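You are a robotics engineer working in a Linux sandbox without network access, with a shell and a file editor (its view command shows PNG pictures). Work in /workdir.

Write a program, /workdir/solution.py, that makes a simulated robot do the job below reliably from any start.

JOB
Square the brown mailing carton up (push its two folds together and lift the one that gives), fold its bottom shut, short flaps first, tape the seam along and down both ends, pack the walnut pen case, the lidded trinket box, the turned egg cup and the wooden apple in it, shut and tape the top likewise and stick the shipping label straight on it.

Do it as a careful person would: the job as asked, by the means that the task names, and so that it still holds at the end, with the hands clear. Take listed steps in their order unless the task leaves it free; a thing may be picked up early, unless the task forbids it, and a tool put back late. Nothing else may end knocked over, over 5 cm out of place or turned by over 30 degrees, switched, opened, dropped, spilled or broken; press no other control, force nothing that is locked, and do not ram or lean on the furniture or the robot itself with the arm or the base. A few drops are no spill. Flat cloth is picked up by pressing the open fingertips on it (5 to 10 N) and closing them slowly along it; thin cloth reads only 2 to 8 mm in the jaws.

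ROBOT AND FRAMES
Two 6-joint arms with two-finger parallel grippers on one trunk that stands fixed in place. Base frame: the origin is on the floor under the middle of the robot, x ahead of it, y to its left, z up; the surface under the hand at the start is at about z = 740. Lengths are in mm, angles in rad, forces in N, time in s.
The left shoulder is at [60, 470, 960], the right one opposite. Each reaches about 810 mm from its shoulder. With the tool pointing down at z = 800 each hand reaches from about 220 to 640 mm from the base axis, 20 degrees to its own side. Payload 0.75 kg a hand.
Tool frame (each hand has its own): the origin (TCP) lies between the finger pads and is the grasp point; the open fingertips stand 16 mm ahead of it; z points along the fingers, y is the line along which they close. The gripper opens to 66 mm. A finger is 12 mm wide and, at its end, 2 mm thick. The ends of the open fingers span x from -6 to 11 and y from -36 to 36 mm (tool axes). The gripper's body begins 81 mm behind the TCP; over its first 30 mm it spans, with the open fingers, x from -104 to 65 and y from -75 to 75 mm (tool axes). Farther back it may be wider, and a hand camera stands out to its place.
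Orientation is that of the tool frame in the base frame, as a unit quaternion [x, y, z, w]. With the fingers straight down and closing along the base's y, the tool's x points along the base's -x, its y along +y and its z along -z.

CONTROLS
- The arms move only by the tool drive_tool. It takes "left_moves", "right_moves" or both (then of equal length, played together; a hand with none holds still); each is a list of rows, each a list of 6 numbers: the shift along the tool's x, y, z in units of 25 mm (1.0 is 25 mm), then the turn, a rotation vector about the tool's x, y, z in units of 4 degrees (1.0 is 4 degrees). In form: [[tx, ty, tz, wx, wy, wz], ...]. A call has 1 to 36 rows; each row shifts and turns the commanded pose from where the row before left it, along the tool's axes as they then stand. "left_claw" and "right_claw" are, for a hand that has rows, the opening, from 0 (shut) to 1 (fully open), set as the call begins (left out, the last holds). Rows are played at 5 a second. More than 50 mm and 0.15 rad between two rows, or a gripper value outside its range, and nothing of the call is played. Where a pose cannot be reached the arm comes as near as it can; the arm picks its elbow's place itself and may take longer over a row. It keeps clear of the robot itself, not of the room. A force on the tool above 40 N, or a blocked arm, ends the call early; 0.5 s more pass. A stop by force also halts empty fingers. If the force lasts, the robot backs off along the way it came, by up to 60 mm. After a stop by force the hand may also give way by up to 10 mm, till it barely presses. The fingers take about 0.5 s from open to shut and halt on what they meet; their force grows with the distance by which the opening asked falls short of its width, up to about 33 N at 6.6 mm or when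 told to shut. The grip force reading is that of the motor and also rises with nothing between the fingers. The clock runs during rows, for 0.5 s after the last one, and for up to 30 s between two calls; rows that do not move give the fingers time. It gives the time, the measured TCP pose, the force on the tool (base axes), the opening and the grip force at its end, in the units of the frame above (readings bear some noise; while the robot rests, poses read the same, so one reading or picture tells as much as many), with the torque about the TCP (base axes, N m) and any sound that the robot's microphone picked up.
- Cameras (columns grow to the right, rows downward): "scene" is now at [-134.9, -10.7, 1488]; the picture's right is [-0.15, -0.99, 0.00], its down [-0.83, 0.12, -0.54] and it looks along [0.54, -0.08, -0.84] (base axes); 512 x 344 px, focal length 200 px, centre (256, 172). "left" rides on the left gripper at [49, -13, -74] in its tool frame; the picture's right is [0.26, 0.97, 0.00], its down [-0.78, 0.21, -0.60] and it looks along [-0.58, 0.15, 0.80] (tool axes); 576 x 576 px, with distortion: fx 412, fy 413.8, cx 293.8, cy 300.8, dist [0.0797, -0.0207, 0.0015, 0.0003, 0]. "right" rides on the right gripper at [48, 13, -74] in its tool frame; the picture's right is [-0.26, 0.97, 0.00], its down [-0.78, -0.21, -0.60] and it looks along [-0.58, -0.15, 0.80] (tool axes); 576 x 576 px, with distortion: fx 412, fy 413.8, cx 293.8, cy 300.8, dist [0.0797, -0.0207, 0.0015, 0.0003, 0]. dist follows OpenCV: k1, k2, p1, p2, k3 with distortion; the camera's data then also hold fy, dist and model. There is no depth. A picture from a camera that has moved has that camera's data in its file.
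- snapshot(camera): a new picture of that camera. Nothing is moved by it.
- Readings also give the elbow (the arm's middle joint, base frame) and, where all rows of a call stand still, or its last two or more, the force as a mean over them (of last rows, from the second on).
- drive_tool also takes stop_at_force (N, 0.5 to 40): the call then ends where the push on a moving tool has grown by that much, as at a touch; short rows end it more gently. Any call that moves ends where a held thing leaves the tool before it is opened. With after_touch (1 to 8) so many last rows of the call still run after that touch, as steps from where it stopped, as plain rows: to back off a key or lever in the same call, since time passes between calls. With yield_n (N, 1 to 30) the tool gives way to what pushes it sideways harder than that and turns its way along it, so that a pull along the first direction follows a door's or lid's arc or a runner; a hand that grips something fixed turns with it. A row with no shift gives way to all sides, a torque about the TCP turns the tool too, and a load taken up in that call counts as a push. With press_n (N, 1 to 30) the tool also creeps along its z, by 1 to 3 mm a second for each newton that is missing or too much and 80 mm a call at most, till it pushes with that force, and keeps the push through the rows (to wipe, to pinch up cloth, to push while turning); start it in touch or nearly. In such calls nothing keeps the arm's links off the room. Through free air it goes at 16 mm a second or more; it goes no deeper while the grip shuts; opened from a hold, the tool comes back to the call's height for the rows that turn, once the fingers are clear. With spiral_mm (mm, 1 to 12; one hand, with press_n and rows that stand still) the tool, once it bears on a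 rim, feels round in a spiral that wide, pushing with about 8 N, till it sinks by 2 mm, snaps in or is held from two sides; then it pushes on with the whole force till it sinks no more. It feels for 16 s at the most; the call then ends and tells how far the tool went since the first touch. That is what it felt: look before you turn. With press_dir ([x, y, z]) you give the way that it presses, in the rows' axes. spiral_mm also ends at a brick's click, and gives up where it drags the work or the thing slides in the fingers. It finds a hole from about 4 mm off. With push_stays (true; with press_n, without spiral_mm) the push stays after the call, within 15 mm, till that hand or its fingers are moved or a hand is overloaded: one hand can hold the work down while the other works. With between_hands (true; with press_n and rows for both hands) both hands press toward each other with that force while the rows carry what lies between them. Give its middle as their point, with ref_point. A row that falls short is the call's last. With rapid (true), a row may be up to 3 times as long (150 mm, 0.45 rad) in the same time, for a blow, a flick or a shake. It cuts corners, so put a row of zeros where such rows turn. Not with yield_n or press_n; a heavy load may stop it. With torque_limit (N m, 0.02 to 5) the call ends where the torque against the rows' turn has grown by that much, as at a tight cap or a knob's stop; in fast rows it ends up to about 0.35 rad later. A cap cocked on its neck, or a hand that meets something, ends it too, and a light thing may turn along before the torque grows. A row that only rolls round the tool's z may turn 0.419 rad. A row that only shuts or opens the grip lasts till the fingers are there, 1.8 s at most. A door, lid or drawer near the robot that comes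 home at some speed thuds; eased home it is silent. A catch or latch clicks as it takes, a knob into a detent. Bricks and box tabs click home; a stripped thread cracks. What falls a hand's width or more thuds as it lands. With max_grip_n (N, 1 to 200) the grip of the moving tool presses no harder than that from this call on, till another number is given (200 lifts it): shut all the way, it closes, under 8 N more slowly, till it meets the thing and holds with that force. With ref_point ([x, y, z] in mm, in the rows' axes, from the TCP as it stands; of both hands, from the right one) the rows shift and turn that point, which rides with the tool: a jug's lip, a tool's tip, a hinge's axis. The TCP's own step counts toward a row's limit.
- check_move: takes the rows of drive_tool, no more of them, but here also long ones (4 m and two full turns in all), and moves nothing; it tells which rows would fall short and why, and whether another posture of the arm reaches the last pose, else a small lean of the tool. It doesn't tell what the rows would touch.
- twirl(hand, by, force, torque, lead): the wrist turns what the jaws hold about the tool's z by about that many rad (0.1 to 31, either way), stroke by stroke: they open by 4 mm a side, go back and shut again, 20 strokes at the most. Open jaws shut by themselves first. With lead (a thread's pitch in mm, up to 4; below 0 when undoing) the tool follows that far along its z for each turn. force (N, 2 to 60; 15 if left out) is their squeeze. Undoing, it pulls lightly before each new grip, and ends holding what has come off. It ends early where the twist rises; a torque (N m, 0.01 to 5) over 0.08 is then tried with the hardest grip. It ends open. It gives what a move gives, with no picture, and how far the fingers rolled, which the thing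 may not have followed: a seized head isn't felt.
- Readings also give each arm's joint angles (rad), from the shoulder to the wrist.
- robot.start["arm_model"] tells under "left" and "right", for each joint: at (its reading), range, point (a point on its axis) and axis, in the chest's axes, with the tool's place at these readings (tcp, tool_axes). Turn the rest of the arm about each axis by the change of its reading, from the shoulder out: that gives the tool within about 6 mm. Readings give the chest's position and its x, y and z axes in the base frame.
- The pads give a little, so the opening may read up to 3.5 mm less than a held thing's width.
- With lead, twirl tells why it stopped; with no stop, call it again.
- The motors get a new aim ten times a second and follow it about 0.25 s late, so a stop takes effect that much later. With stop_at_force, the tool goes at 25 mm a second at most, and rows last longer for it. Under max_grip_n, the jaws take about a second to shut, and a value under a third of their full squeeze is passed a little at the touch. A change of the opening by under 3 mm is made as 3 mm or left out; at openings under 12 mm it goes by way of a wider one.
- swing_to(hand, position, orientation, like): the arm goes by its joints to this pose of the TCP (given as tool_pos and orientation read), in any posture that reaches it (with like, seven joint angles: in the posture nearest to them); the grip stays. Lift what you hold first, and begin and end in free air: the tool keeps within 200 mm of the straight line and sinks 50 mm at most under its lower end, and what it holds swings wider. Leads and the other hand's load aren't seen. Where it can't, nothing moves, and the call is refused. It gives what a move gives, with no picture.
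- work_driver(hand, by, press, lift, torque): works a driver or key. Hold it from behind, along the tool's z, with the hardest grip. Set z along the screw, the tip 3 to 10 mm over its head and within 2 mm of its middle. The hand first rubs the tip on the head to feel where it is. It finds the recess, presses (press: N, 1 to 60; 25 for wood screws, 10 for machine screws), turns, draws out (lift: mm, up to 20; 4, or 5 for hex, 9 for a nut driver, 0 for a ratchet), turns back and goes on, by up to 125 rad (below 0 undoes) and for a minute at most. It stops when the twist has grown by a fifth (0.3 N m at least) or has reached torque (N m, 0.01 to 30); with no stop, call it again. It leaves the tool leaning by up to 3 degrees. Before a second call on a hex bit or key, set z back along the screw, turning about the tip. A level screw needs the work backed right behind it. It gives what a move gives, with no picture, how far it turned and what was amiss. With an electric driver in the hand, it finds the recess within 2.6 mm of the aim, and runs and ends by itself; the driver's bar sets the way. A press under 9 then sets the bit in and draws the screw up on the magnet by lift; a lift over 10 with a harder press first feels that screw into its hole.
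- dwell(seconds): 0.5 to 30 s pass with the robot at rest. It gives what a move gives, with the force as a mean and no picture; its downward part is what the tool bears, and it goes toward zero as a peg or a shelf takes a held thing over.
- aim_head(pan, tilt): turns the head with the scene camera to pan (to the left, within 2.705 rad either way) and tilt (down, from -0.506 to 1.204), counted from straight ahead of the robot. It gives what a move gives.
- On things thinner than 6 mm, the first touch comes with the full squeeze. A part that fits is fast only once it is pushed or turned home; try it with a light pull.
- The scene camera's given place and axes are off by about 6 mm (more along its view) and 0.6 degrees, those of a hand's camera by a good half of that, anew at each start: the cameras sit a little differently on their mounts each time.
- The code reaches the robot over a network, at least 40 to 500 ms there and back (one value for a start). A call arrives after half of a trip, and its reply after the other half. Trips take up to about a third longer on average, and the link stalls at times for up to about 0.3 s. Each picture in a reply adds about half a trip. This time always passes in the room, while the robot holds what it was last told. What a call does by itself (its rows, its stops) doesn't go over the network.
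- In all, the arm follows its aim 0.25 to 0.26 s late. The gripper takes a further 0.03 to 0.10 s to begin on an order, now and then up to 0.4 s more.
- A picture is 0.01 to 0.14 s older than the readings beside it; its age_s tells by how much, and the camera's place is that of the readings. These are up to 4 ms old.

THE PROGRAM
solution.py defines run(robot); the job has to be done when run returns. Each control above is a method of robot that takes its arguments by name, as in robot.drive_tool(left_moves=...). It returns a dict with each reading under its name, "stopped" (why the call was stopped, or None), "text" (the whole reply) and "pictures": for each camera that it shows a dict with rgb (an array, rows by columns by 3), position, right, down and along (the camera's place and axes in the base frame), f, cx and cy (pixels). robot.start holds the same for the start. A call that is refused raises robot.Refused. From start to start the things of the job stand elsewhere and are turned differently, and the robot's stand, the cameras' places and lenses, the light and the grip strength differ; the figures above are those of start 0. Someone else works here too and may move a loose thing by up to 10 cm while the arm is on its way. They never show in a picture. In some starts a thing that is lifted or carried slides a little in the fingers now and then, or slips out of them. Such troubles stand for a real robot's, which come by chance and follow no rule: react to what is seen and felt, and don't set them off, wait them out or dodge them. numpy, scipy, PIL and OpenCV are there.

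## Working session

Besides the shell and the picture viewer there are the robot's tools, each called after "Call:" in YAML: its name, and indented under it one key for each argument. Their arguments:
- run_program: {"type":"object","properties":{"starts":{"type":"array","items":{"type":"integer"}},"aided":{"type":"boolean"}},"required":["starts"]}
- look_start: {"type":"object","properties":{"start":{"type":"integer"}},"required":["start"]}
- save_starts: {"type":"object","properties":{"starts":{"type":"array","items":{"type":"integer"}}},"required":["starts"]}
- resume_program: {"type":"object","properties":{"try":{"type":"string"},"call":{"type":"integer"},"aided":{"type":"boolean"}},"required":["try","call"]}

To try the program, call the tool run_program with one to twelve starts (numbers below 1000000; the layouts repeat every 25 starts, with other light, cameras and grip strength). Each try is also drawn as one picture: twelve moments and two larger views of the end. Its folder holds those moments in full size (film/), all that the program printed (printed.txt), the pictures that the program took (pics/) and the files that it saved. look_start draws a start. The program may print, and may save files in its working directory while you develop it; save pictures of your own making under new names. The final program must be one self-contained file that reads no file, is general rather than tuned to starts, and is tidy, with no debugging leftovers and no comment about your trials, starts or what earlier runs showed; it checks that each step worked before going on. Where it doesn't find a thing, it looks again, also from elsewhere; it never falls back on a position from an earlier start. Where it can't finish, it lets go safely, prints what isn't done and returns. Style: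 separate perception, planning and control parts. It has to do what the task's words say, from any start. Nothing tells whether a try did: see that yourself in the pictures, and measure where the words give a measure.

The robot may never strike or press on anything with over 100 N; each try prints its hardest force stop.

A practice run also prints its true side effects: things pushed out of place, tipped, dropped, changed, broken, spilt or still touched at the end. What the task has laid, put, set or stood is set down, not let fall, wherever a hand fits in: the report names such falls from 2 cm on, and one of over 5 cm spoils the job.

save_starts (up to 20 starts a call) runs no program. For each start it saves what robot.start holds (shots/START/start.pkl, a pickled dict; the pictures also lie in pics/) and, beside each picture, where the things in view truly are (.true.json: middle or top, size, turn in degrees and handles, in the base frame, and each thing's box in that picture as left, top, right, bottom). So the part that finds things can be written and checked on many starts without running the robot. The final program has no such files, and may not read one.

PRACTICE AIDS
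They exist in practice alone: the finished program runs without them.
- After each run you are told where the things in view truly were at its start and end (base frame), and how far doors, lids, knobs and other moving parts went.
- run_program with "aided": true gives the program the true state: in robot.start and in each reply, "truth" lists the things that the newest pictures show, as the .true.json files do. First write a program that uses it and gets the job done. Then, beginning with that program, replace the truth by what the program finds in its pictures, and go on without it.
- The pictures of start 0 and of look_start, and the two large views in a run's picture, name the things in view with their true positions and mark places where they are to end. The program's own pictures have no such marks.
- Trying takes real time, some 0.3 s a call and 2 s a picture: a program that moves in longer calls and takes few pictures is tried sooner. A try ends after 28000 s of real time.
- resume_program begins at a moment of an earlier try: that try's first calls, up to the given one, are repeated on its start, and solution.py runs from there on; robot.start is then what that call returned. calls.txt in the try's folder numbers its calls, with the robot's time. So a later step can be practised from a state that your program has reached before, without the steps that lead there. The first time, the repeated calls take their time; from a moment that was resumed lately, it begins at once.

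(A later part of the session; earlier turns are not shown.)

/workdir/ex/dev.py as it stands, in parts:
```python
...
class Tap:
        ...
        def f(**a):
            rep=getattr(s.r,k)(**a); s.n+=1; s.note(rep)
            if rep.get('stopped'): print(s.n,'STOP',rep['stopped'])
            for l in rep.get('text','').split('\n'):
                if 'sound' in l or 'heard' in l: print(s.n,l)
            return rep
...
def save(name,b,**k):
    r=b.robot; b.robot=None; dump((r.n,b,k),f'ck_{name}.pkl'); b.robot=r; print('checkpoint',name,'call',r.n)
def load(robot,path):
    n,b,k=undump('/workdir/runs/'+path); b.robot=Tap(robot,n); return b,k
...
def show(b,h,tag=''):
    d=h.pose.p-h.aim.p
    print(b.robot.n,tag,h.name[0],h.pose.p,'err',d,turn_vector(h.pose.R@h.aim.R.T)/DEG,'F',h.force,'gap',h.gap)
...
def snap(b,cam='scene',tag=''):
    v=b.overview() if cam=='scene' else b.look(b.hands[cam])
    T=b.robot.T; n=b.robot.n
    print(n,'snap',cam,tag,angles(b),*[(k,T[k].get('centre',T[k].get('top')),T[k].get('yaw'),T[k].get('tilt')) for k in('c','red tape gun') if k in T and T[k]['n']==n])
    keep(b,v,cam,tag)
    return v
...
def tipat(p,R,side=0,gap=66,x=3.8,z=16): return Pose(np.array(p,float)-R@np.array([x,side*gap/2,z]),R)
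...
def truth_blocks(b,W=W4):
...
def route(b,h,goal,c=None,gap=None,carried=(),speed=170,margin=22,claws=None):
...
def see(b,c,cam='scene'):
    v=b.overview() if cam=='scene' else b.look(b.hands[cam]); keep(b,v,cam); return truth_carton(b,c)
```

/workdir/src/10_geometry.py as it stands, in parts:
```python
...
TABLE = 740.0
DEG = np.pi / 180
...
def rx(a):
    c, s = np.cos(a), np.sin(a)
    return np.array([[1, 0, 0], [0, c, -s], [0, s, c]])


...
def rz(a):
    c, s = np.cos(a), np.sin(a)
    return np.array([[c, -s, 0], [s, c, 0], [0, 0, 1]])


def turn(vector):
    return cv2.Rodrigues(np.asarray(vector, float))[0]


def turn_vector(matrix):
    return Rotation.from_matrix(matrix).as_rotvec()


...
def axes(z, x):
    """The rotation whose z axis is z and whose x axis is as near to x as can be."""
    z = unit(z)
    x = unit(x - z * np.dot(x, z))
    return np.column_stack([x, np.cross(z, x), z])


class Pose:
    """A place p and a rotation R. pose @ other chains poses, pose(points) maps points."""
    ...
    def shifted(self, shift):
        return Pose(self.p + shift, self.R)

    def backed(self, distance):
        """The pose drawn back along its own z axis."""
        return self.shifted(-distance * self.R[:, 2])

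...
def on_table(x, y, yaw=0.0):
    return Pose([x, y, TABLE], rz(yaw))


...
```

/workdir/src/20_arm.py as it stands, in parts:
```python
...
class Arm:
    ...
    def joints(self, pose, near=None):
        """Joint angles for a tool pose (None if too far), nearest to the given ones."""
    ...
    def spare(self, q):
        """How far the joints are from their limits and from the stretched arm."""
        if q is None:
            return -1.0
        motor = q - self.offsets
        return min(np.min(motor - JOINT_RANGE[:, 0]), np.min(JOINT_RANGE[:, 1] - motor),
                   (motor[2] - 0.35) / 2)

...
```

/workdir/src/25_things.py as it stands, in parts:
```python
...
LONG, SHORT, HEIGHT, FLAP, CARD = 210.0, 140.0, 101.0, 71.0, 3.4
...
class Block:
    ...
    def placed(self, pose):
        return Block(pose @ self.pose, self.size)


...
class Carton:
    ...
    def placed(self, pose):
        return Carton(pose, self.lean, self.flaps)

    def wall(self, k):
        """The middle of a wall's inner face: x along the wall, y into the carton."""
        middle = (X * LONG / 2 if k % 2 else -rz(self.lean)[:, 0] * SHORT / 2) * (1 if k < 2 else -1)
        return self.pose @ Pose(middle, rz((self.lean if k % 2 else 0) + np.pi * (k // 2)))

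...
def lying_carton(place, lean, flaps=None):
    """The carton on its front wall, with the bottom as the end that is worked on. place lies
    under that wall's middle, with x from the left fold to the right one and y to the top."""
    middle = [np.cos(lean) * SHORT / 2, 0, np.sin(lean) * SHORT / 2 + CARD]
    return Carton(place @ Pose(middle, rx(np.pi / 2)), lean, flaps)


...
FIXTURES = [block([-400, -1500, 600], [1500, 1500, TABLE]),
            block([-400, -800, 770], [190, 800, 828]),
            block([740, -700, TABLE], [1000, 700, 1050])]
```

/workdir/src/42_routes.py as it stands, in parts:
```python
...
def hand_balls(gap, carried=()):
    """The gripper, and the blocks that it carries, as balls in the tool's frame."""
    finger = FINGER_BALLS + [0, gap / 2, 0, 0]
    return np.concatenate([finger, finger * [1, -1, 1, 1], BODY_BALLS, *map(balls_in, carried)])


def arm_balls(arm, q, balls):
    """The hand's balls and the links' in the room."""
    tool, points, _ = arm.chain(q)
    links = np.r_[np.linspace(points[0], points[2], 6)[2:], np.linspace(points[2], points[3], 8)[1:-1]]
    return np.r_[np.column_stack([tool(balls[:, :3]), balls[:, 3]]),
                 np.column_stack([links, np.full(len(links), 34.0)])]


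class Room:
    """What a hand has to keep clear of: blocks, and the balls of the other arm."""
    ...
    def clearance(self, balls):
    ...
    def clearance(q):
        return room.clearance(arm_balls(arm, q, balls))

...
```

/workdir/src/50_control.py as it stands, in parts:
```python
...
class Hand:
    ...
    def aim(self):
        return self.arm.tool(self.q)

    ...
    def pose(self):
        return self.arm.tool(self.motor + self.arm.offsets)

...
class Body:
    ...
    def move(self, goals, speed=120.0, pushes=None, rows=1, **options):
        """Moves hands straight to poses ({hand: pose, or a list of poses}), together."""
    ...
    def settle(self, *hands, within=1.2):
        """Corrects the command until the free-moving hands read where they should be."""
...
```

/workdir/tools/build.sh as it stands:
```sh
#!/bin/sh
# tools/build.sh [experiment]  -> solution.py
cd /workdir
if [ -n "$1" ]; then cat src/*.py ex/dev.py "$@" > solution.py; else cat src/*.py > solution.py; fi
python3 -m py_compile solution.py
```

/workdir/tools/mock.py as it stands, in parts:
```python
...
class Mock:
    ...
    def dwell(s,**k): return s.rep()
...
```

View /workdir/tmp/m.png

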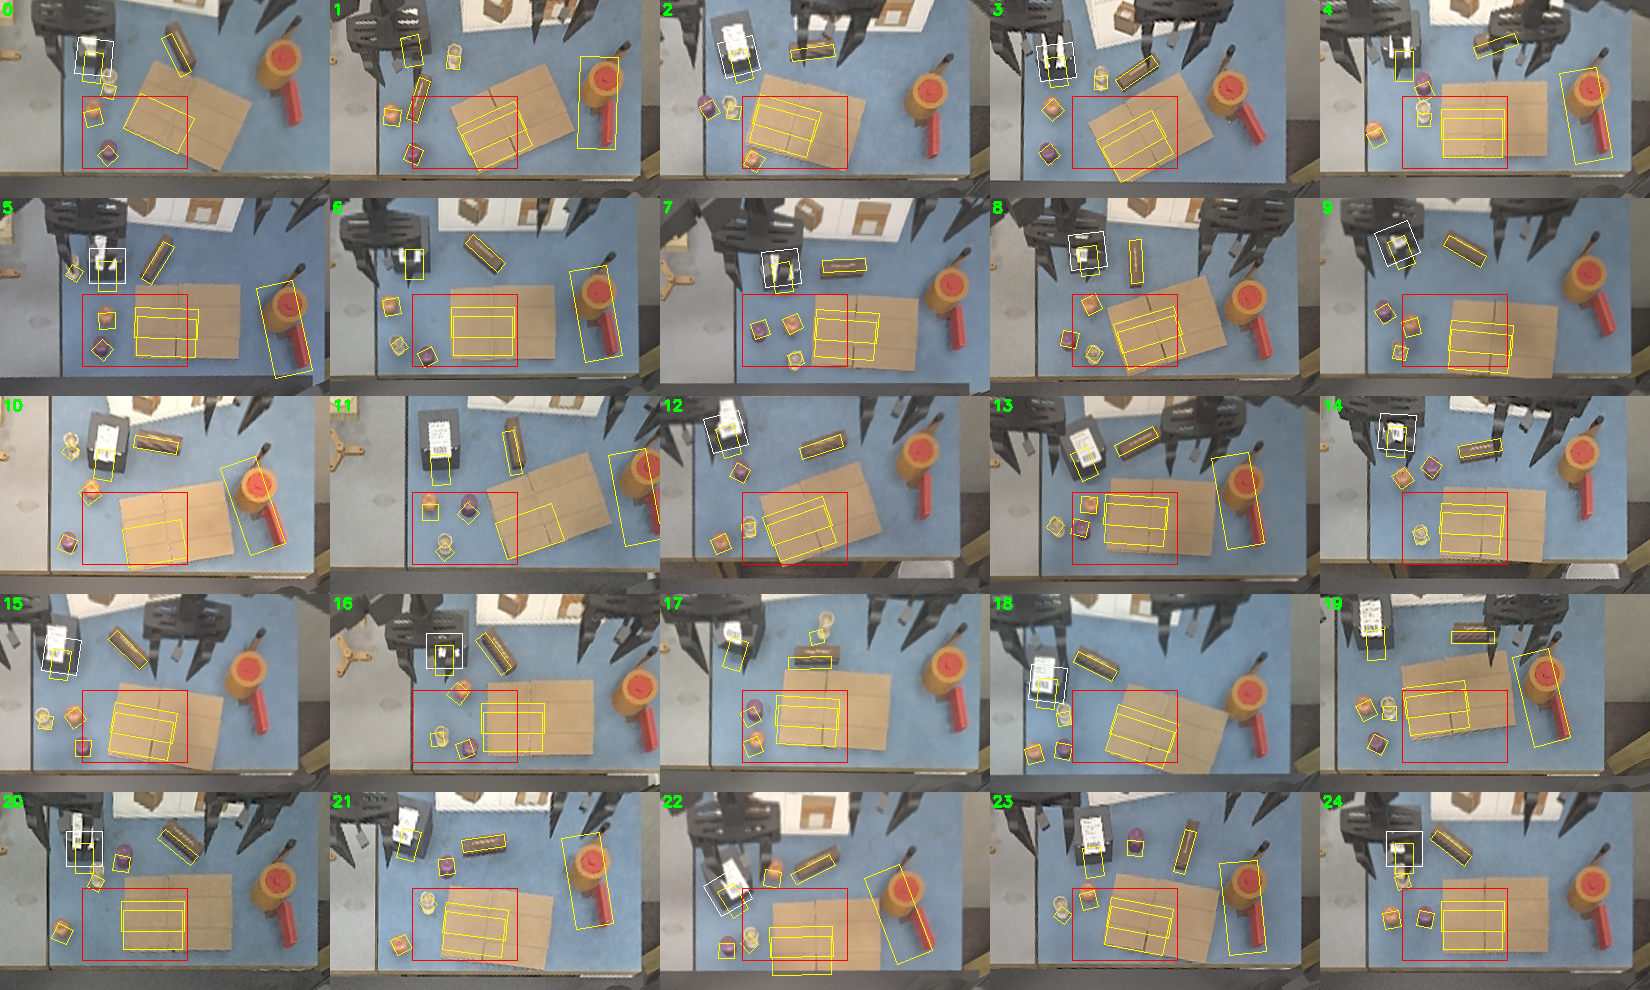

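```bash
cd /workdir && cat >> ex/dev.py <<'E'
def room_for(b,h,extra=(),other=True):
    o=b.left if h is b.right else b.right
    return Room(FIXTURES+truth_blocks(b)+list(extra),arm_balls(o.arm,o.q,hand_balls(o.gap,getattr(o,'carried',()))) if other else None)
def judge(b,h,poses,gap,extra=(),carried=()):
    """least of reach spare (scaled to mm) and clearance along poses"""
    room=room_for(b,h,extra,False); balls=hand_balls(gap,carried); q=None; worst=1e9
    for P in poses:
        q2=h.arm.joints(P,q)
        if q2 is None or (q is not None and np.abs(q2-q).max()>1.2): return -1e3
        q=q2; worst=min(worst,200*h.arm.spare(q),200*(abs(q[4])-.15),room.clearance(arm_balls(h.arm,q,balls)))
    return worst
def clasp(b,c,path,walls,spot=(0,0),force=7,gap=50,hook=None):
    """path: carton poses; walls: (left hand's, right hand's); spot: (along y or x, along z) in the carton's frame"""
    ways={}; n=len(path)
    for h,k in zip((b.left,b.right),walls):
        Wl=c.placed(Pose()).wall(k); nrm=-Wl.R[:,1]; p=Wl.p+CARD*nrm+Z*spot[1]+(Y if k%2 else X)*spot[0]; best=(-1e9,)
        for a in np.arange(0,360,15)*DEG:
            d=turn(nrm*a)@Z
            for t0,t1 in itertools.product((-32,-20,0,20,32),repeat=2):
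                ts=np.interp(np.arange(n),[1,n-2],[t0,t1])*DEG
                if ((path[0].R@d)[2]*t0<0 or (path[-1].R@d)[2]*t1<0): continue
                way=[P@tipat(p,axes(-nrm*np.cos(t)-d*np.sin(t),d),x=3.8-4.6*np.clip(t/.1,-1,1)) for P,t in zip(path,ts)]
                s=min(judge(b,h,[way[0].backed(30)]+way[::2]+[way[-1],way[-1].backed(30)],gap),35)-.05*abs(t0-t1)-.02*abs(t0)
                if s>best[0]: best=(s,way,a/DEG,t0,t1,c.pose.R@nrm)
        print(h.name,'clasp',np.round(best[0]),best[2:5]); ways[h]=best
    for h,w in ways.items(): route(b,h,w[1][0].shifted(25*w[5]),c,gap=gap)
    b.move({h:w[1][0].shifted(5*w[5]) for h,w in ways.items()},60); b.settle(*ways)
    b.move({h:w[1][0] for h,w in ways.items()},20,rows=8,pushes={h:-force*w[5] for h,w in ways.items()})
    for h in ways: show(b,h)
    N={h:[P.R@c.pose.R.T@w[5] for P in path] for h,w in ways.items()}
    for i,j in ((1,2),(2,n//2),(n//2,n-1),(n-1,n)):
        b.move({h:w[1][i:j] for h,w in ways.items()},70 if j<n else 30,pushes={h:-force*N[h][j-1] for h in ways})
        if hook: print('  want',path[j-1].p); hook(c.placed(path[j-1]))
    b.move({h:w[1][-1].shifted(3*N[h][-1]) for h,w in ways.items()},20,rows=6,pushes={h:0*Z for h in ways})
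    b.move({h:w[1][-1].shifted(25*N[h][-1]) for h,w in ways.items()},60)
    return c.placed(path[-1])
def flip_path(P0,P1,high,steps=9,vec=None):
    a=Pose([*P0.p[:2],P0.p[2]+25],P0.R); z=Pose([*P1.p[:2],P1.p[2]+20],P1.R)
    vec=turn_vector(P1.R@P0.R.T) if vec is None else vec; rest=turn_vector(P1.R@(turn(vec)@P0.R).T)
    mid=[]
    for s in np.linspace(0,1,steps):
        p=a.p+(z.p-a.p)*s; p[2]=max(p[2],high if .1<s<.9 else (p[2]+high)/2); mid.append(Pose(p,turn(rest*s)@turn(vec*s)@P0.R))
    return [P0,a]+mid+[z,P1]
E
cat > ex/e11.py <<'E'
def run(robot):
    b,k=load(robot,'018_start4/ck_sq80.pkl'); f=k['c']; L,R=b.left,b.right
    u,w=f.R[:,0],f.R[:,1]
    b.move({R:[R.aim.shifted(40*u-20*Z),R.aim.shifted(110*u-20*Z)]},60,pushes={R:0*u}); b.move({L:L.aim},rows=3,pushes={L:-6*Z})
    c=see(b,lying_carton(f,28*DEG)); G=36; F=c.wall(0)@Pose([0,-CARD,0],rx(-np.pi/2)); F=on_table(*F.p[:2],F.yaw)
    def fork(th,out=0,gap=G):
        e=np.interp(th,[30,90,135],[50,48,66])*DEG; th=th*DEG
        d=G/np.sin(e) if th<e else G*(np.sin(e)+np.cos(e)/np.tan(th))
        corner=F([105+140*np.cos(th)+CARD*np.tan(th/2),np.interp(th/DEG,[80,100],[-28,-28]),2*CARD+140*np.sin(th)])
        Rm=axes(-Z*np.sin(e)-F.R[:,0]*np.cos(e),-F.R[:,1])
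        return tipat(corner-d*F.R[:,0]+Z,Rm,side=1,gap=gap).backed(out)
    radial=lambda th,n: -n*(u*np.cos(th*DEG)+Z*np.sin(th*DEG))
    th0=c.lean/DEG
    b.move({R:R.aim.shifted(80*Z)}); route(b,R,fork(th0,50,G+24),c,gap=G); b.move({R:fork(th0,6,G+24)},40); b.move({R:fork(th0,4)},40); see(b,c,'right')
    b.move({R:[fork(t,3) for t in np.linspace(th0,70,8)]},50); show(b,R); see(b,c)
    b.move({R:[fork(t) for t in (78,86)]},30,pushes={R:radial(88,8)}); show(b,R); see(b,c,'right')
    b.move({L:L.aim},rows=3,pushes={L:0*u}); b.move({L:[L.aim.shifted(10*Z-6*u),L.aim.backed(170).shifted(-40*u)]}); see(b,c)
    b.move({R:[fork(t) for t in np.linspace(86,105,4)]},40,pushes={R:radial(100,8)}); top=120
    b.move({R:[fork(t) for t in np.linspace(107,top,5)]},40,pushes={R:-2*Z}); show(b,R); see(b,c)
    b.move({R:[fork(top-10,3),fork(top-20,12),fork(top-25,50)]},50,pushes={R:0*Z}); c=see(b,lying_carton(f,90*DEG))
    save('square',b,c=c)
    P1=Pose([370,-130,TABLE+121.5],rz(-np.pi/2))
    c=clasp(b,c,flip_path(c.pose,P1,TABLE+165),(3,1),(12,8),hook=lambda c:see(b,c))
    c=see(b,c); snap(b,'left')
    save('stand',b,c=c)
E
tools/build.sh ex/e11.py && time python3 tools/mock.py | tail -8
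```

```text
left clasp 34.0 (np.float64(255.0), -32, -32)
right clasp 34.0 (np.float64(105.0), -32, -32)
  want [ 412.5 -147.6  838.4]
  want [ 396.6 -141.   905. ]
  want [ 370.  -130.   881.5]
  want [ 370.  -130.   861.5]
checkpoint stand call 101
mock ok, time 52.10000000000001
real	0m2.344s
user	0m2.309s
sys	0m0.128s
```

Call:
resume_program:
  try: "018_start4"
  call: 61
  aided: true

```text
start 4: the program ran to its end; ended at 193 s after 40 calls; force stops 0; side effects: none; picture: runs/026_start4/film.png
truly, at the start (base frame, mm): brown mailing carton middle [405.0, -150.0, 742.0], turned -90.0 degrees; walnut pen case middle [667.0, -227.0, 753.0], turned -71.0 degrees; brown mailing carton inside top [360.0, -150.0, 813.0], turned -90.0 degrees; lidded trinket box middle [514.0, 12.0, 761.0], turned -66.0 degrees; turned egg cup middle [420.0, 12.0, 761.0], turned 89.0 degrees; wooden apple middle [360.0, 170.0, 760.0], turned -154.0 degrees; shipping label middle [598.0, 80.0, 815.0], turned -90.0 degrees; brown mailing carton front bottom flap middle [319.0, -150.0, 742.0], turned to 0.0 degrees (shut 90.0, open 0.0); brown mailing carton back bottom flap middle [319.0, -290.0, 751.0], turned to 0.0 degrees (shut 90.0, open 0.0); brown mailing carton back wall middle [405.0, -290.0, 751.0], turned to 178.0 degrees (shut 90.0, open 0.0); brown mailing carton left bottom flap middle [323.0, -115.0, 748.0], turned to 0.0 degrees (shut 90.0, open 0.0); brown mailing carton left wall middle [405.0, -115.0, 748.0], turned to 2.0 degrees (shut 90.0, open 0.0); brown mailing carton front top flap middle [491.0, -150.0, 742.0], turned to 0.0 degrees (shut 90.0, open 0.0); brown mailing carton back top flap middle [491.0, -290.0, 751.0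], turned to 0.0 degrees (shut 90.0, open 0.0); brown mailing carton left top flap middle [487.0, -115.0, 748.0], turned to 0.0 degrees (shut 90.0, open 0.0); red tape gun middle [434.0, -526.0, 769.0], turned 10.0 degrees
truly, at the end (base frame, mm): walnut pen case middle [667.0, -227.0, 753.0], turned -71.0 degrees; brown mailing carton inside top [391.0, -87.0, 813.0], turned -111.0 degrees; lidded trinket box middle [513.0, 45.0, 761.0], turned -75.0 degrees; turned egg cup middle [426.0, 33.0, 761.0], turned 81.0 degrees; wooden apple middle [360.0, 170.0, 760.0], turned -154.0 degrees; shipping label middle [598.0, 80.0, 815.0], turned -90.0 degrees; brown mailing carton back wall middle [386.0, -224.0, 798.0], turned to 158.1 degrees (shut 90.0, open 0.0); brown mailing carton right wall middle [371.0, -263.0, 768.0], turned to 21.9 degrees (shut 90.0, open 0.0); brown mailing carton left bottom flap middle [371.0, -35.0, 772.0], turned to -0.8 degrees (shut 90.0, open 0.0); brown mailing carton back bottom flap middle [305.0, -193.0, 798.0], turned to 0.3 degrees (shut 90.0, open 0.0); brown mailing carton right bottom flap middle [294.0, -233.0, 768.0], turned to -0.2 degrees (shut 90.0, open 0.0); brown mailing carton left wall middle [447.0, -65.0, 772.0], turned to 21.9 degrees (shut 90.0, open 0.0); brown mailing carton back top flap middle [467.0, -255.0, 798.0], turned to 0.0 degrees (shut 90.0, open 0.0); brown mailing carton right top flap middle [448.0, -292.0, 768.0], turned to -0.0 degrees (shut 90.0, open 0.0); brown mailing carton front bottom flap middle [352.0, -72.0, 742.0], turned to 1.2 degrees (shut 90.0, open 0.0); brown mailing carton left top flap middle [524.0, -95.0, 772.0], turned to 0.3 degrees (shut 90.0, open 0.0)
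truly, parts that move: brown mailing carton front bottom flap turns from 90 (shut) to 0 (open) degrees: 0 at the start, 0 to 1.2 on the way, 1.2 at the end; brown mailing carton back bottom flap turns from 90 (shut) to 0 (open) degrees: 0 at the start, 0 to 0.3 on the way, 0.3 at the end; brown mailing carton back wall turns from 90 (shut) to 0 (open) degrees: 178 at the start, 97.7 to 178 on the way, 158.1 at the end; brown mailing carton left bottom flap turns from 90 (shut) to 0 (open) degrees: 0 at the start, -0.8 to 2.1 on the way, -0.8 at the end; brown mailing carton left wall turns from 90 (shut) to 0 (open) degrees: 2 at the start, 2 to 82.3 on the way, 21.9 at the end; brown mailing carton front top flap turns from 90 (shut) to 0 (open) degrees: 0 at the start, 0 to 0 on the way, 0 at the end; brown mailing carton back top flap turns from 90 (shut) to 0 (open) degrees: 0 at the start, 0 to 0 on the way, 0 at the end; brown mailing carton left top flap turns from 90 (shut) to 0 (open) degrees: 0 at the start, 0 to 0.3 on the way, 0.3 at the end
415.  -207.2  776.5] x [   3. -100.   -0.] z [-100.   -3.    0.] lean 28.0 [[0, 0, 0, 0], [0, 0, 0, 0]] miss 0.7 10
69 carton [ 415.6 -205.9  777.3] x [  3.2 -99.9  -0.1] z [-99.9  -3.2   0.1] lean 28.6 [[0, 0, 0, 0], [0, 0, 0, 0]] miss 0.7 10
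70  r [ 398.5 -301.   884.5] err [ 5.2 -9.3  2.7] [ 0.3 -0.6 -1.5] F [-0.5 -6.3  0.6] gap 37.6
71 carton [ 417.2 -176.   814.3] x [  4.8 -99.6   6.9] z [-99.9  -4.8   0.9] lean 59.8 [[0, 0, 0, 0], [0, 0, 0, 0]] miss 0.7 11
72  r [ 402.1 -276.1  888.9] err [  9.7 -16.5   1.6] [-0.6 -1.5 -1.9] F [-2.3 -9.2  3.9] gap 41.4
73 carton [ 419.4 -161.2  816.4] x [  6.5 -99.7   3.4] z [-99.8  -6.5   1.9] lean 74.7 [[0, 0, 0, 0], [0, 0, 0, 0]] miss 0.7 11
75 STOP stopped in row 4 (right hand): the held thing left the tool; the commanded pose is now the measured one
76 carton [ 416.4 -135.4  816.6] x [  3.8 -99.3  10.9] z [-99.9  -3.7   1. ] lean 54.0 [[0, 0, 0, 0], [0, 0, 0, 0]] miss 0.8 11
78  r [ 415.1 -219.2  886.8] err [ 24.8 -29.4  12.9] [ 0.5 -2.7 -3.3] F [ -8.3 -21.1  20.4] gap 39.5
79 carton [ 435.3 -105.3  811.7] x [  5.7 -99.8   0.1] z [-99.8  -5.7   0. ] lean 76.5 [[0, 0, 0, 0], [0, 0, 0, 0]] miss 0.6 11
81 carton [ 415.5 -138.1  825.1] x [  3.2 -97.7  21.1] z [-99.9  -3.3   0.1] lean 45.3 [[0, 0, 0, 0], [0, 0, 0, 0]] miss 0.7 10
checkpoint square call 81
left clasp 32.0 (np.float64(105.0), 20, -32)
right clasp 4.0 (np.float64(90.0), -32, 0)
89  l [393.6 -32.1 829.2] err [-11.6 -10.9  -0.3] [-0.1  0.  -1.4] F [-2.7  3.8  0.8] gap 49.8
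89  r [ 406.1 -248.3  867.5] err [-5.2  9.1  2. ] [-0.1  0.4  1. ] F [ 1.6 -1.  -3.5] gap 49.8
  want [ 415.5 -138.1  850.1]
91 carton [ 417.1 -161.   770. ] x [-34.4 -93.9  -0.3] z [-93.9  34.4  -0. ] lean 22.1 [[1, 0, 0, -1], [0, 0, 0, 0]] miss 0.5 11
  want [ 398.4 -135.1  905. ]
93 carton [ 417.1 -161.   770. ] x [-34.4 -93.9  -0.2] z [-93.9  34.4   0.1] lean 22.1 [[1, 0, 0, -1], [0, 0, 0, 0]] miss 0.5 10
  want [ 370.  -130.   881.5]
95 carton [ 417.1 -161.   770. ] x [-34.4 -93.9  -0.2] z [-93.9  34.4   0.1] lean 22.1 [[1, 0, 0, -1], [0, 0, 0, 0]] miss 0.5 10
  want [ 370.  -130.   861.5]
97 carton [ 416.8 -161.5  770.4] x [-34.5 -93.9  -1.5] z [-93.9  34.5  -0.1] lean 22.0 [[1, 0, 0, -1], [0, 0, 0, 0]] miss 0.8 10
100 carton [ 416.9 -161.2  769.9] x [-34.8 -93.8  -0. ] z [-93.8  34.8  -0. ] lean 21.9 [[1, 0, 0, -1], [0, 0, 0, 0]] miss 0.9 10
101 snap left  bbf=0 btf=0 bw=158 fbf=1 lbf=-1 lw=22 rbf=-0 rtf=-0 rw=22 ('c', [433.0, -103.0, 742.0], -111.0, 0)
checkpoint stand call 101
```

```bash
cd /workdir
python3 - <<'E'
s=open('/workdir/ex/e11.py').read()
i=s.index("    def fork"); j=s.index("    save('square'")
s=s[:i]+'''    u=F.R[:,0]
    def corner(th,y=-28): th=th*DEG; return F([105+140*np.cos(th)+CARD*np.tan(th/2),y,2*CARD+140*np.sin(th)])
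    def tool(e): return axes(-Z*np.sin(e*DEG)-u*np.cos(e*DEG),-F.R[:,1])
    def side(th,e,out=0):
        a=min(th,e)*DEG if th>e else e*DEG; a=max(th,e)*DEG
        p=corner(th)-13*(u*np.cos(a)+Z*np.sin(a)); Rm=tool(e)
        return tipat(p-out*Rm[:,1],Rm,side=-1)
    def top(th,e,up=0): return tipat(corner(th)-66*u+Z*up,tool(e),side=1)
    radial=lambda th,n: -n*(u*np.cos(th*DEG)+Z*np.sin(th*DEG))
    th0=c.lean/DEG; E=lambda th:np.interp(th,[30,76],[55,68])
    b.move({R:R.aim.shifted(80*Z)}); route(b,R,side(th0,55,12).backed(45),c,gap=66); b.move({R:side(th0,55,12)},40); b.move({R:side(th0,55,0)},30)
    b.move({R:[side(t,E(t)) for t in np.linspace(th0,78,8)]},50,pushes={R:-2*u}); show(b,R); see(b,c)
    b.move({R:side(78,79)},30); b.move({R:top(78,82)},20,rows=4,pushes={R:radial(85,8)}); show(b,R); see(b,c)
    b.move({R:top(78,97)},30); show(b,R); see(b,c)
    b.move({L:L.aim},rows=3,pushes={L:0*u}); b.move({L:[L.aim.shifted(10*Z-6*u),L.aim.backed(170).shifted(-40*u)]}); see(b,c)
    b.move({R:[top(t,97) for t in np.linspace(78,105,5)]},40,pushes={R:radial(100,8)}); T=120
    b.move({R:[top(t,97) for t in np.linspace(107,T,5)]},40,pushes={R:-2*Z}); show(b,R); see(b,c)
    b.move({R:[top(T-10,97,3),top(T-15,97,12),top(T-15,97,50)]},50,pushes={R:0*Z}); c=see(b,lying_carton(f,90*DEG))
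'''+s[j:]
s=s.replace("    P1=Pose","    if abs(c.lean/DEG-90)>15 and b.robot.T['c']['n']>0: return\n    P1=Pose")
open('/workdir/ex/e11.py','w').write(s)
E
tools/build.sh ex/e11.py && python3 tools/mock.py | tail -2
```

```text
checkpoint stand call 103
mock ok, time 58.50000000000001
```

Call:
resume_program:
  try: "018_start4"
  call: 61
  aided: true

```text
start 4: the program ran to its end; ended at 163 s after 22 calls; force stops 0; side effects: none; picture: runs/027_start4/film.png
truly, at the start (base frame, mm): brown mailing carton middle [405.0, -150.0, 742.0], turned -90.0 degrees; walnut pen case middle [667.0, -227.0, 753.0], turned -71.0 degrees; brown mailing carton inside top [360.0, -150.0, 813.0], turned -90.0 degrees; lidded trinket box middle [514.0, 12.0, 761.0], turned -66.0 degrees; turned egg cup middle [420.0, 12.0, 761.0], turned 89.0 degrees; wooden apple middle [360.0, 170.0, 760.0], turned -154.0 degrees; shipping label middle [598.0, 80.0, 815.0], turned -90.0 degrees; brown mailing carton front bottom flap middle [319.0, -150.0, 742.0], turned to 0.0 degrees (shut 90.0, open 0.0); brown mailing carton back bottom flap middle [319.0, -290.0, 751.0], turned to 0.0 degrees (shut 90.0, open 0.0); brown mailing carton back wall middle [405.0, -290.0, 751.0], turned to 178.0 degrees (shut 90.0, open 0.0); brown mailing carton left bottom flap middle [323.0, -115.0, 748.0], turned to 0.0 degrees (shut 90.0, open 0.0); brown mailing carton left wall middle [405.0, -115.0, 748.0], turned to 2.0 degrees (shut 90.0, open 0.0); brown mailing carton front top flap middle [491.0, -150.0, 742.0], turned to 0.0 degrees (shut 90.0, open 0.0); brown mailing carton back top flap middle [491.0, -290.0, 751.0], turned to 0.0 degrees (shut 90.0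, open 0.0); brown mailing carton left top flap middle [487.0, -115.0, 748.0], turned to 0.0 degrees (shut 90.0, open 0.0); red tape gun middle [434.0, -526.0, 769.0], turned 10.0 degrees
truly, at the end (base frame, mm): brown mailing carton middle [409.0, -107.0, 742.0], turned -96.0 degrees; walnut pen case middle [667.0, -227.0, 753.0], turned -71.0 degrees; brown mailing carton inside top [364.0, -102.0, 813.0], turned -96.0 degrees; lidded trinket box middle [515.0, 25.0, 761.0], turned -62.0 degrees; turned egg cup middle [424.0, 22.0, 761.0], turned 99.0 degrees; wooden apple middle [360.0, 170.0, 760.0], turned -154.0 degrees; shipping label middle [598.0, 80.0, 815.0], turned -90.0 degrees; brown mailing carton back wall middle [398.0, -220.0, 827.0], turned to 144.5 degrees (shut 90.0, open 0.0); brown mailing carton back bottom flap middle [312.0, -212.0, 827.0], turned to 0.0 degrees (shut 90.0, open 0.0); brown mailing carton back top flap middle [484.0, -228.0, 827.0], turned to 0.0 degrees (shut 90.0, open 0.0); brown mailing carton left bottom flap middle [331.0, -50.0, 786.0], turned to 0.0 degrees (shut 90.0, open 0.0); brown mailing carton left wall middle [413.0, -58.0, 786.0], turned to 35.5 degrees (shut 90.0, open 0.0); brown mailing carton right bottom flap middle [311.0, -261.0, 783.0], turned to -0.0 degrees (shut 90.0, open 0.0); brown mailing carton left top flap middle [495.0, -66.0, 785.0], turned to 1.2 degrees (shut 90.0, open 0.0); brown mailing carton front bottom flap middle [323.0, -98.0, 742.0], turned to 0.1 degrees (shut 90.0, open 0.0); label feeder middle [631.0, 80.0, 777.0], turned -90.0 degrees
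truly, parts that move: brown mailing carton front bottom flap turns from 90 (shut) to 0 (open) degrees: 0 at the start, 0 to 0.2 on the way, 0.1 at the end; brown mailing carton back bottom flap turns from 90 (shut) to 0 (open) degrees: 0 at the start, 0 to 0 on the way, 0 at the end; brown mailing carton back wall turns from 90 (shut) to 0 (open) degrees: 178 at the start, 104.6 to 178 on the way, 144.5 at the end; brown mailing carton left bottom flap turns from 90 (shut) to 0 (open) degrees: 0 at the start, 0 to 0 on the way, 0 at the end; brown mailing carton left wall turns from 90 (shut) to 0 (open) degrees: 2 at the start, 2 to 75.5 on the way, 35.5 at the end; brown mailing carton front top flap turns from 90 (shut) to 0 (open) degrees: 0 at the start, 0 to 0 on the way, 0 at the end; brown mailing carton back top flap turns from 90 (shut) to 0 (open) degrees: 0 at the start, 0 to 0 on the way, 0 at the end; brown mailing carton left top flap turns from 90 (shut) to 0 (open) degrees: 0 at the start, 0 to 1.2 on the way, 1.2 at the end
64 carton [ 414.5 -207.2  776.5] x [   2.8 -100.    -0. ] z [-100.    -2.8   -0.1] lean 28.0 [[0, 0, 0, 0], [0, 0, 0, 0]] miss 0.7 10
69  r [ 392.5 -257.8  898.8] err [ 0.7 -2.1  0.6] [ 0.2 -0.4 -0.2] F [-3.6 -3.6  0.6] gap 66.1
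70 carton [ 414.6 -163.   820.6] x [  2.7 -99.7   7.6] z [-100.    -2.6    1.4] lean 71.7 [[0, 0, 0, 0], [0, 0, 0, 0]] miss 0.7 11
72  r [ 397.1 -251.2  902.7] err [5.5 0.6 7.8] [ 1.8 -1.3  0.3] F [-2.4 -5.4 12.5] gap 66.1
73 carton [ 418.1 -159.9  817.8] x [  6.1 -99.6   5.7] z [-99.8  -6.1  -0. ] lean 74.8 [[0, 0, 0, 0], [0, 0, 0, 0]] miss 0.6 11
74  r [ 401.1 -243.   932.1] err [ 9.6  4.7 28.4] [ 4.6 -2.7  1.6] F [ -9.5 -13.1  29.5] gap 66.5
75 carton [ 420.7 -155.7  833.8] x [  8.  -97.6  20.4] z [-99.7  -8.2  -0. ] lean 67.0 [[0, 0, 0, 0], [0, 0, 0, 0]] miss 0.6 11
78 carton [ 420.  -152.4  833. ] x [  7.3 -97.9  19.3] z [-99.7  -7.4  -0.1] lean 70.4 [[0, 0, 0, 0], [0, 0, 0, 0]] miss 0.7 11
80  r [ 389.3 -151.2  887.5] err [ 0.5  0.6 -0.4] [ 0.   0.2 -0. ] F [-2.9 -2.5  0. ] gap 66.1
81 carton [ 410.9 -161.   784.5] x [ -8.2 -99.7   0. ] z [-99.7   8.2   0. ] lean 35.5 [[0, 0, 0, 0], [0, 0, 0, 1]] miss 0.6 11
83 carton [ 410.9 -161.   784.5] x [ -8.2 -99.7   0. ] z [-99.7   8.2   0. ] lean 35.5 [[0, 0, 0, 0], [0, 0, 0, 1]] miss 0.6 11
checkpoint square call 83
```

```bash
cd /workdir
python3 - <<'E'
s=open('/workdir/ex/e11.py').read()
i=s.index("    b.move({R:[R.aim.shifted(40"); j=s.index("    save('square'")
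s=s[:i]+'''    F=on_table(413.5,-145.4,f.yaw+1*DEG); u=F.R[:,0]; c=lying_carton(F,76*DEG)
    def corner(th,y=-8): th=th*DEG; return F([105+140*np.cos(th)+1,y,2*CARD+140*np.sin(th)])
    def on(th,over,up=0):
        t=(20-over)*DEG; return tipat(corner(th)+Z*up,axes(-Z*np.cos(t)-u*np.sin(t),u),x=-0.8-12*.35,z=4)
    radial=lambda th,n: -n*(u*np.cos(th*DEG)+Z*np.sin(th*DEG))
    b.move({R:[on(76,o) for o in (-10,10,30,50)]},100,pushes={R:radial(55,4)}); show(b,R); see(b,c)
    b.move({R:on(78,55)},20,rows=4,pushes={R:radial(85,8)}); show(b,R); see(b,c)
    b.move({L:L.aim},rows=3,pushes={L:0*u}); b.move({L:[L.aim.shifted(10*Z-6*u),L.aim.backed(170).shifted(-40*u)]}); see(b,c)
    b.move({R:[on(t,55) for t in np.linspace(78,105,5)]},40,pushes={R:radial(100,8)}); T=120
    b.move({R:[on(t,55) for t in np.linspace(107,T,5)]},40,pushes={R:-2*Z}); show(b,R); see(b,c)
    b.move({R:[on(T-10,55,3),on(T-20,55,12),on(T-25,45,50)]},50,pushes={R:0*Z}); c=see(b,lying_carton(f,90*DEG))
'''+s[j:]
open('/workdir/ex/e11.py','w').write(s)
E
tools/build.sh ex/e11.py && python3 tools/mock.py | tail -2
```

```text
checkpoint stand call 93
mock ok, time 41.499999999999986
```

Call:
resume_program:
  try: "018_start4"
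  call: 61
  aided: true

```text
start 4: the program ran to its end; ended at 145 s after 12 calls; force stops 0; side effects: none; picture: runs/028_start4/film.png
truly, at the start (base frame, mm): brown mailing carton middle [405.0, -150.0, 742.0], turned -90.0 degrees; walnut pen case middle [667.0, -227.0, 753.0], turned -71.0 degrees; brown mailing carton inside top [360.0, -150.0, 813.0], turned -90.0 degrees; lidded trinket box middle [514.0, 12.0, 761.0], turned -66.0 degrees; turned egg cup middle [420.0, 12.0, 761.0], turned 89.0 degrees; wooden apple middle [360.0, 170.0, 760.0], turned -154.0 degrees; shipping label middle [598.0, 80.0, 815.0], turned -90.0 degrees; brown mailing carton front bottom flap middle [319.0, -150.0, 742.0], turned to 0.0 degrees (shut 90.0, open 0.0); brown mailing carton back bottom flap middle [319.0, -290.0, 751.0], turned to 0.0 degrees (shut 90.0, open 0.0); brown mailing carton back wall middle [405.0, -290.0, 751.0], turned to 178.0 degrees (shut 90.0, open 0.0); brown mailing carton left bottom flap middle [323.0, -115.0, 748.0], turned to 0.0 degrees (shut 90.0, open 0.0); brown mailing carton left wall middle [405.0, -115.0, 748.0], turned to 2.0 degrees (shut 90.0, open 0.0); brown mailing carton front top flap middle [491.0, -150.0, 742.0], turned to 0.0 degrees (shut 90.0, open 0.0); brown mailing carton back top flap middle [491.0, -290.0, 751.0], turned to 0.0 degrees (shut 90.0, open 0.0); brown mailing carton left top flap middle [487.0, -115.0, 748.0], turned to 0.0 degrees (shut 90.0, open 0.0); red tape gun middle [434.0, -526.0, 769.0], turned 10.0 degrees
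truly, at the end (base frame, mm): brown mailing carton middle [405.0, -104.0, 763.0], turned -90.0 degrees; walnut pen case middle [667.0, -227.0, 753.0], turned -71.0 degrees; brown mailing carton inside top [361.0, -118.0, 833.0], turned -90.0 degrees; lidded trinket box middle [514.0, 16.0, 761.0], turned -65.0 degrees; turned egg cup middle [420.0, 18.0, 761.0], turned 85.0 degrees; wooden apple middle [360.0, 170.0, 760.0], turned -154.0 degrees; shipping label middle [598.0, 80.0, 815.0], turned -90.0 degrees; brown mailing carton back wall middle [405.0, -235.0, 816.0], turned to 147.5 degrees (shut 90.0, open 0.0); brown mailing carton back bottom flap middle [319.0, -235.0, 816.0], turned to 0.0 degrees (shut 90.0, open 0.0); brown mailing carton back top flap middle [492.0, -235.0, 816.0], turned to 0.0 degrees (shut 90.0, open 0.0); brown mailing carton left wall middle [405.0, -66.0, 813.0], turned to 32.5 degrees (shut 90.0, open 0.0); brown mailing carton left bottom flap middle [323.0, -66.0, 813.0], turned to 0.0 degrees (shut 90.0, open 0.0); brown mailing carton right bottom flap middle [323.0, -273.0, 767.0], turned to 0.4 degrees (shut 90.0, open 0.0); brown mailing carton left top flap middle [488.0, -66.0, 813.0], turned to 0.0 degrees (shut 90.0, open 0.0); brown mailing carton front bottom flap middle [319.0, -104.0, 763.0], turned to 0.4 degrees (shut 90.0, open 0.0); brown mailing carton front top flap middle [492.0, -104.0, 764.0], turned to 0.9 degrees (shut 90.0, open 0.0)
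truly, parts that move: brown mailing carton front bottom flap turns from 90 (shut) to 0 (open) degrees: 0 at the start, 0 to 0.4 on the way, 0.4 at the end; brown mailing carton back bottom flap turns from 90 (shut) to 0 (open) degrees: 0 at the start, 0 to 0 on the way, 0 at the end; brown mailing carton back wall turns from 90 (shut) to 0 (open) degrees: 178 at the start, 101.1 to 178 on the way, 147.5 at the end; brown mailing carton left bottom flap turns from 90 (shut) to 0 (open) degrees: 0 at the start, 0 to 0 on the way, 0 at the end; brown mailing carton left wall turns from 90 (shut) to 0 (open) degrees: 2 at the start, 2 to 78.9 on the way, 32.5 at the end; brown mailing carton front top flap turns from 90 (shut) to 0 (open) degrees: 0 at the start, 0 to 0.9 on the way, 0.9 at the end; brown mailing carton back top flap turns from 90 (shut) to 0 (open) degrees: 0 at the start, 0 to 0 on the way, 0 at the end; brown mailing carton left top flap turns from 90 (shut) to 0 (open) degrees: 0 at the start, 0 to 0 on the way, 0 at the end
62  r [ 409.8 -286.   888.1] err [ 0.1  1.8 -0.5] [0.7 0.3 0.2] F [-2.6 -4.2  0.3] gap 66.1
63 carton [ 418.6 -159.   814.1] x [  6.2 -99.8   0.4] z [-99.8  -6.2   1.5] lean 78.5 [[0, 0, 0, 0], [0, 0, 0, 0]] miss 0.8 11
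64  r [ 411.2 -286.   887.2] err [ 1.6 -3.5 -2.7] [-0.   0.5  0.4] F [-4.8 -6.3  2.3] gap 66.1
65 carton [ 419.2 -158.9  813.4] x [  6.8 -99.8  -0.3] z [-99.8  -6.8   1.3] lean 78.9 [[0, 0, 0, 0], [0, 0, 0, 0]] miss 0.9 11
68 carton [ 413.  -167.   789.8] x [  1.3 -97.9 -20.4] z [-100.    -1.3   -0. ] lean 32.5 [[0, 0, 0, 0], [0, 0, 0, 0]] miss 0.7 10
70  r [ 406.5 -182.6  871.5] err [-0.1  0.8 -2.6] [ 0.2  0.2 -0. ] F [-2.4 -4.6  1.4] gap 66.1
71 carton [ 413.  -167.1  789.7] x [  1.3 -97.9 -20.3] z [-100.    -1.3   -0.1] lean 32.5 [[0, 0, 0, 0], [0, 0, 0, 0]] miss 0.7 11
73 carton [ 413.  -167.   789.8] x [  1.3 -97.9 -20.4] z [-100.    -1.3   -0. ] lean 32.5 [[0, 0, 0, 0], [0, 0, 0, 0]] miss 0.7 10
checkpoint square call 73
```

```bash
cd /workdir && python3 - <<'E'
s=open('/workdir/ex/e11.py').read()
s=s.replace("2*CARD+140*np.sin(th)])","2*CARD-2.5+140*np.sin(th)])").replace("pushes={R:radial(85,8)}","pushes={R:radial(76,16)}").replace("on(78,55)},20","on(79,55)},20")
s=s.replace("b.move({R:[on(t,55) for t in np.linspace(78,105,5)]},40,pushes={R:radial(100,8)})","b.move({R:[on(t,55) for t in np.linspace(79,92,4)]},40,pushes={R:radial(84,12)}); show(b,R); b.move({R:[on(t,55) for t in np.linspace(95,106,4)]},40,pushes={R:radial(88,4)}); show(b,R); see(b,c)")
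s=s.replace("pushes={R:-2*Z}","pushes={R:0*Z}")
open('/workdir/ex/e11.py','w').write(s)
E
tools/build.sh ex/e11.py && python3 tools/mock.py | tail -1
```

```text
mock ok, time 42.19999999999999
```

Call:
resume_program:
  try: "018_start4"
  call: 61
  aided: true

```text
start 4: the program ran to its end; ended at 146 s after 14 calls; force stops 0; side effects: none; picture: runs/029_start4/film.png
truly, at the start (base frame, mm): brown mailing carton middle [405.0, -150.0, 742.0], turned -90.0 degrees; walnut pen case middle [667.0, -227.0, 753.0], turned -71.0 degrees; brown mailing carton inside top [360.0, -150.0, 813.0], turned -90.0 degrees; lidded trinket box middle [514.0, 12.0, 761.0], turned -66.0 degrees; turned egg cup middle [420.0, 12.0, 761.0], turned 89.0 degrees; wooden apple middle [360.0, 170.0, 760.0], turned -154.0 degrees; shipping label middle [598.0, 80.0, 815.0], turned -90.0 degrees; brown mailing carton front bottom flap middle [319.0, -150.0, 742.0], turned to 0.0 degrees (shut 90.0, open 0.0); brown mailing carton back bottom flap middle [319.0, -290.0, 751.0], turned to 0.0 degrees (shut 90.0, open 0.0); brown mailing carton back wall middle [405.0, -290.0, 751.0], turned to 178.0 degrees (shut 90.0, open 0.0); brown mailing carton left bottom flap middle [323.0, -115.0, 748.0], turned to 0.0 degrees (shut 90.0, open 0.0); brown mailing carton left wall middle [405.0, -115.0, 748.0], turned to 2.0 degrees (shut 90.0, open 0.0); brown mailing carton front top flap middle [491.0, -150.0, 742.0], turned to 0.0 degrees (shut 90.0, open 0.0); brown mailing carton back top flap middle [491.0, -290.0, 751.0], turned to 0.0 degrees (shut 90.0, open 0.0); brown mailing carton left top flap middle [487.0, -115.0, 748.0], turned to 0.0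 degrees (shut 90.0, open 0.0); red tape gun middle [434.0, -526.0, 769.0], turned 10.0 degrees
truly, at the end (base frame, mm): brown mailing carton middle [413.0, -121.0, 742.0], turned -88.0 degrees; lidded trinket box middle [514.0, 18.0, 761.0], turned -65.0 degrees; turned egg cup middle [424.0, 15.0, 761.0], turned 88.0 degrees; wooden apple middle [360.0, 170.0, 760.0], turned -154.0 degrees; shipping label middle [598.0, 80.0, 815.0], turned -90.0 degrees; brown mailing carton back wall middle [416.0, -186.0, 869.0], turned to 118.1 degrees (shut 90.0, open 0.0); brown mailing carton back bottom flap middle [330.0, -190.0, 868.0], turned to 1.6 degrees (shut 90.0, open 0.0); brown mailing carton right wall middle [419.0, -260.0, 805.0], turned to 61.9 degrees (shut 90.0, open 0.0); brown mailing carton back top flap middle [502.0, -182.0, 869.0], turned to 0.0 degrees (shut 90.0, open 0.0); brown mailing carton right bottom flap middle [337.0, -263.0, 805.0], turned to 0.3 degrees (shut 90.0, open 0.0); brown mailing carton right top flap middle [501.0, -256.0, 804.0], turned to -0.0 degrees (shut 90.0, open 0.0); brown mailing carton left wall middle [410.0, -47.0, 806.0], turned to 61.9 degrees (shut 90.0, open 0.0); brown mailing carton left bottom flap middle [328.0, -50.0, 806.0], turned to 0.0 degrees (shut 90.0, open 0.0); brown mailing carton left top flap middle [492.0, -44.0, 806.0], turned to 0.8 degrees (shut 90.0, open 0.0); brown mailing carton front bottom flap middle [327.0, -124.0, 742.0], turned to 0.2 degrees (shut 90.0, open 0.0); label feeder middle [631.0, 80.0, 777.0], turned -90.0 degrees
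truly, parts that move: brown mailing carton front bottom flap turns from 90 (shut) to 0 (open) degrees: 0 at the start, 0 to 0.2 on the way, 0.2 at the end; brown mailing carton back bottom flap turns from 90 (shut) to 0 (open) degrees: 0 at the start, 0 to 1.7 on the way, 1.6 at the end; brown mailing carton back wall turns from 90 (shut) to 0 (open) degrees: 178 at the start, 61.7 to 178 on the way, 118.1 at the end; brown mailing carton left bottom flap turns from 90 (shut) to 0 (open) degrees: 0 at the start, 0 to 0 on the way, 0 at the end; brown mailing carton left wall turns from 90 (shut) to 0 (open) degrees: 2 at the start, 2 to 118.3 on the way, 61.9 at the end; brown mailing carton front top flap turns from 90 (shut) to 0 (open) degrees: 0 at the start, 0 to 0 on the way, 0 at the end; brown mailing carton back top flap turns from 90 (shut) to 0 (open) degrees: 0 at the start, 0 to 0 on the way, 0 at the end; brown mailing carton left top flap turns from 90 (shut) to 0 (open) degrees: 0 at the start, 0 to 0.8 on the way, 0.8 at the end
62  r [ 410.4 -287.   886. ] err [ 0.7  0.8 -0.1] [0.3 0.3 0.3] F [-2.6 -4.8  1.1] gap 66.1
63 carton [ 418.8 -159.   813.5] x [  6.3 -99.8  -0.1] z [-99.8  -6.3   1.4] lean 78.8 [[0, 0, 0, 0], [0, 0, 0, 0]] miss 0.6 11
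64  r [ 411.8 -286.5  886.9] err [ 2.3 -6.4 -0.9] [ 0.   1.  -0.3] F [ -7.5 -12.   12.5] gap 66.1
65 carton [ 419.5 -158.6  813.2] x [  6.4 -99.8  -0.1] z [-99.8  -6.4   1.8] lean 78.9 [[0, 0, 0, 0], [0, 0, 0, 0]] miss 0.6 11
68 carton [ 420.9 -154.4  812.5] x [  5.9 -99.8  -0.2] z [-99.8  -5.9   0.1] lean 80.1 [[0, 0, 2, 0], [0, 0, 0, 0]] miss 0.8 11
69  r [ 409.3 -248.5  888.1] err [ 0.7  0.  -2.2] [ 0.8 -0.  -0.2] F [-1.3 -3.2  5.7] gap 66.1
70  r [ 407.5 -215.2  883.4] err [-0.1 -0.4 -1.7] [ 0.5 -0.  -0.2] F [-3.3 -3.8  1.2] gap 66.1
71 carton [ 418.1 -119.9  811.1] x [  6.9 -99.8  -0.2] z [-99.8  -6.9   0. ] lean 105.6 [[0, 0, 2, 0], [0, 0, 0, 0]] miss 0.7 11
72  r [ 408.1 -183.   872.2] err [1.4 0.4 0.5] [ 0.3 -0.  -0.2] F [-3.  -4.6  2.5] gap 66.1
73 carton [ 419.5 -101.9  805.3] x [  6.2 -99.8   0.1] z [-99.8  -6.2  -0. ] lean 118.3 [[0, 0, 2, 0], [0, 0, 0, 1]] miss 0.5 11
75 carton [ 422.  -150.8  805.4] x [  5.5 -99.8   0.2] z [-99.8  -5.5   0.1] lean 61.9 [[0, 0, 2, 0], [0, 0, 0, 1]] miss 0.7 11
checkpoint square call 75
```

```bash
cd /workdir
python3 - <<'E'
s=open('/workdir/ex/e11.py').read()
s=s.replace("T=120","T=142").replace("[on(t,55) for t in np.linspace(107,T,5)]","[on(t,np.interp(t,[107,T],[55,62])) for t in np.linspace(107,T,7)]")
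s=s.replace("b.move({R:[on(T-10,55,3),on(T-20,55,12),on(T-25,45,50)]},50,pushes={R:0*Z})","b.robot.dwell(seconds=8); b.move({R:[on(t,55) for t in np.linspace(T,100,6)]},40); see(b,c); b.move({R:[on(90,45,4),on(75,35,12),on(70,35,50)]},40)")
open('/workdir/ex/e11.py','w').write(s)
E
tools/build.sh ex/e11.py && python3 tools/mock.py | tail -1
```

```text
mock ok, time 47.3
```

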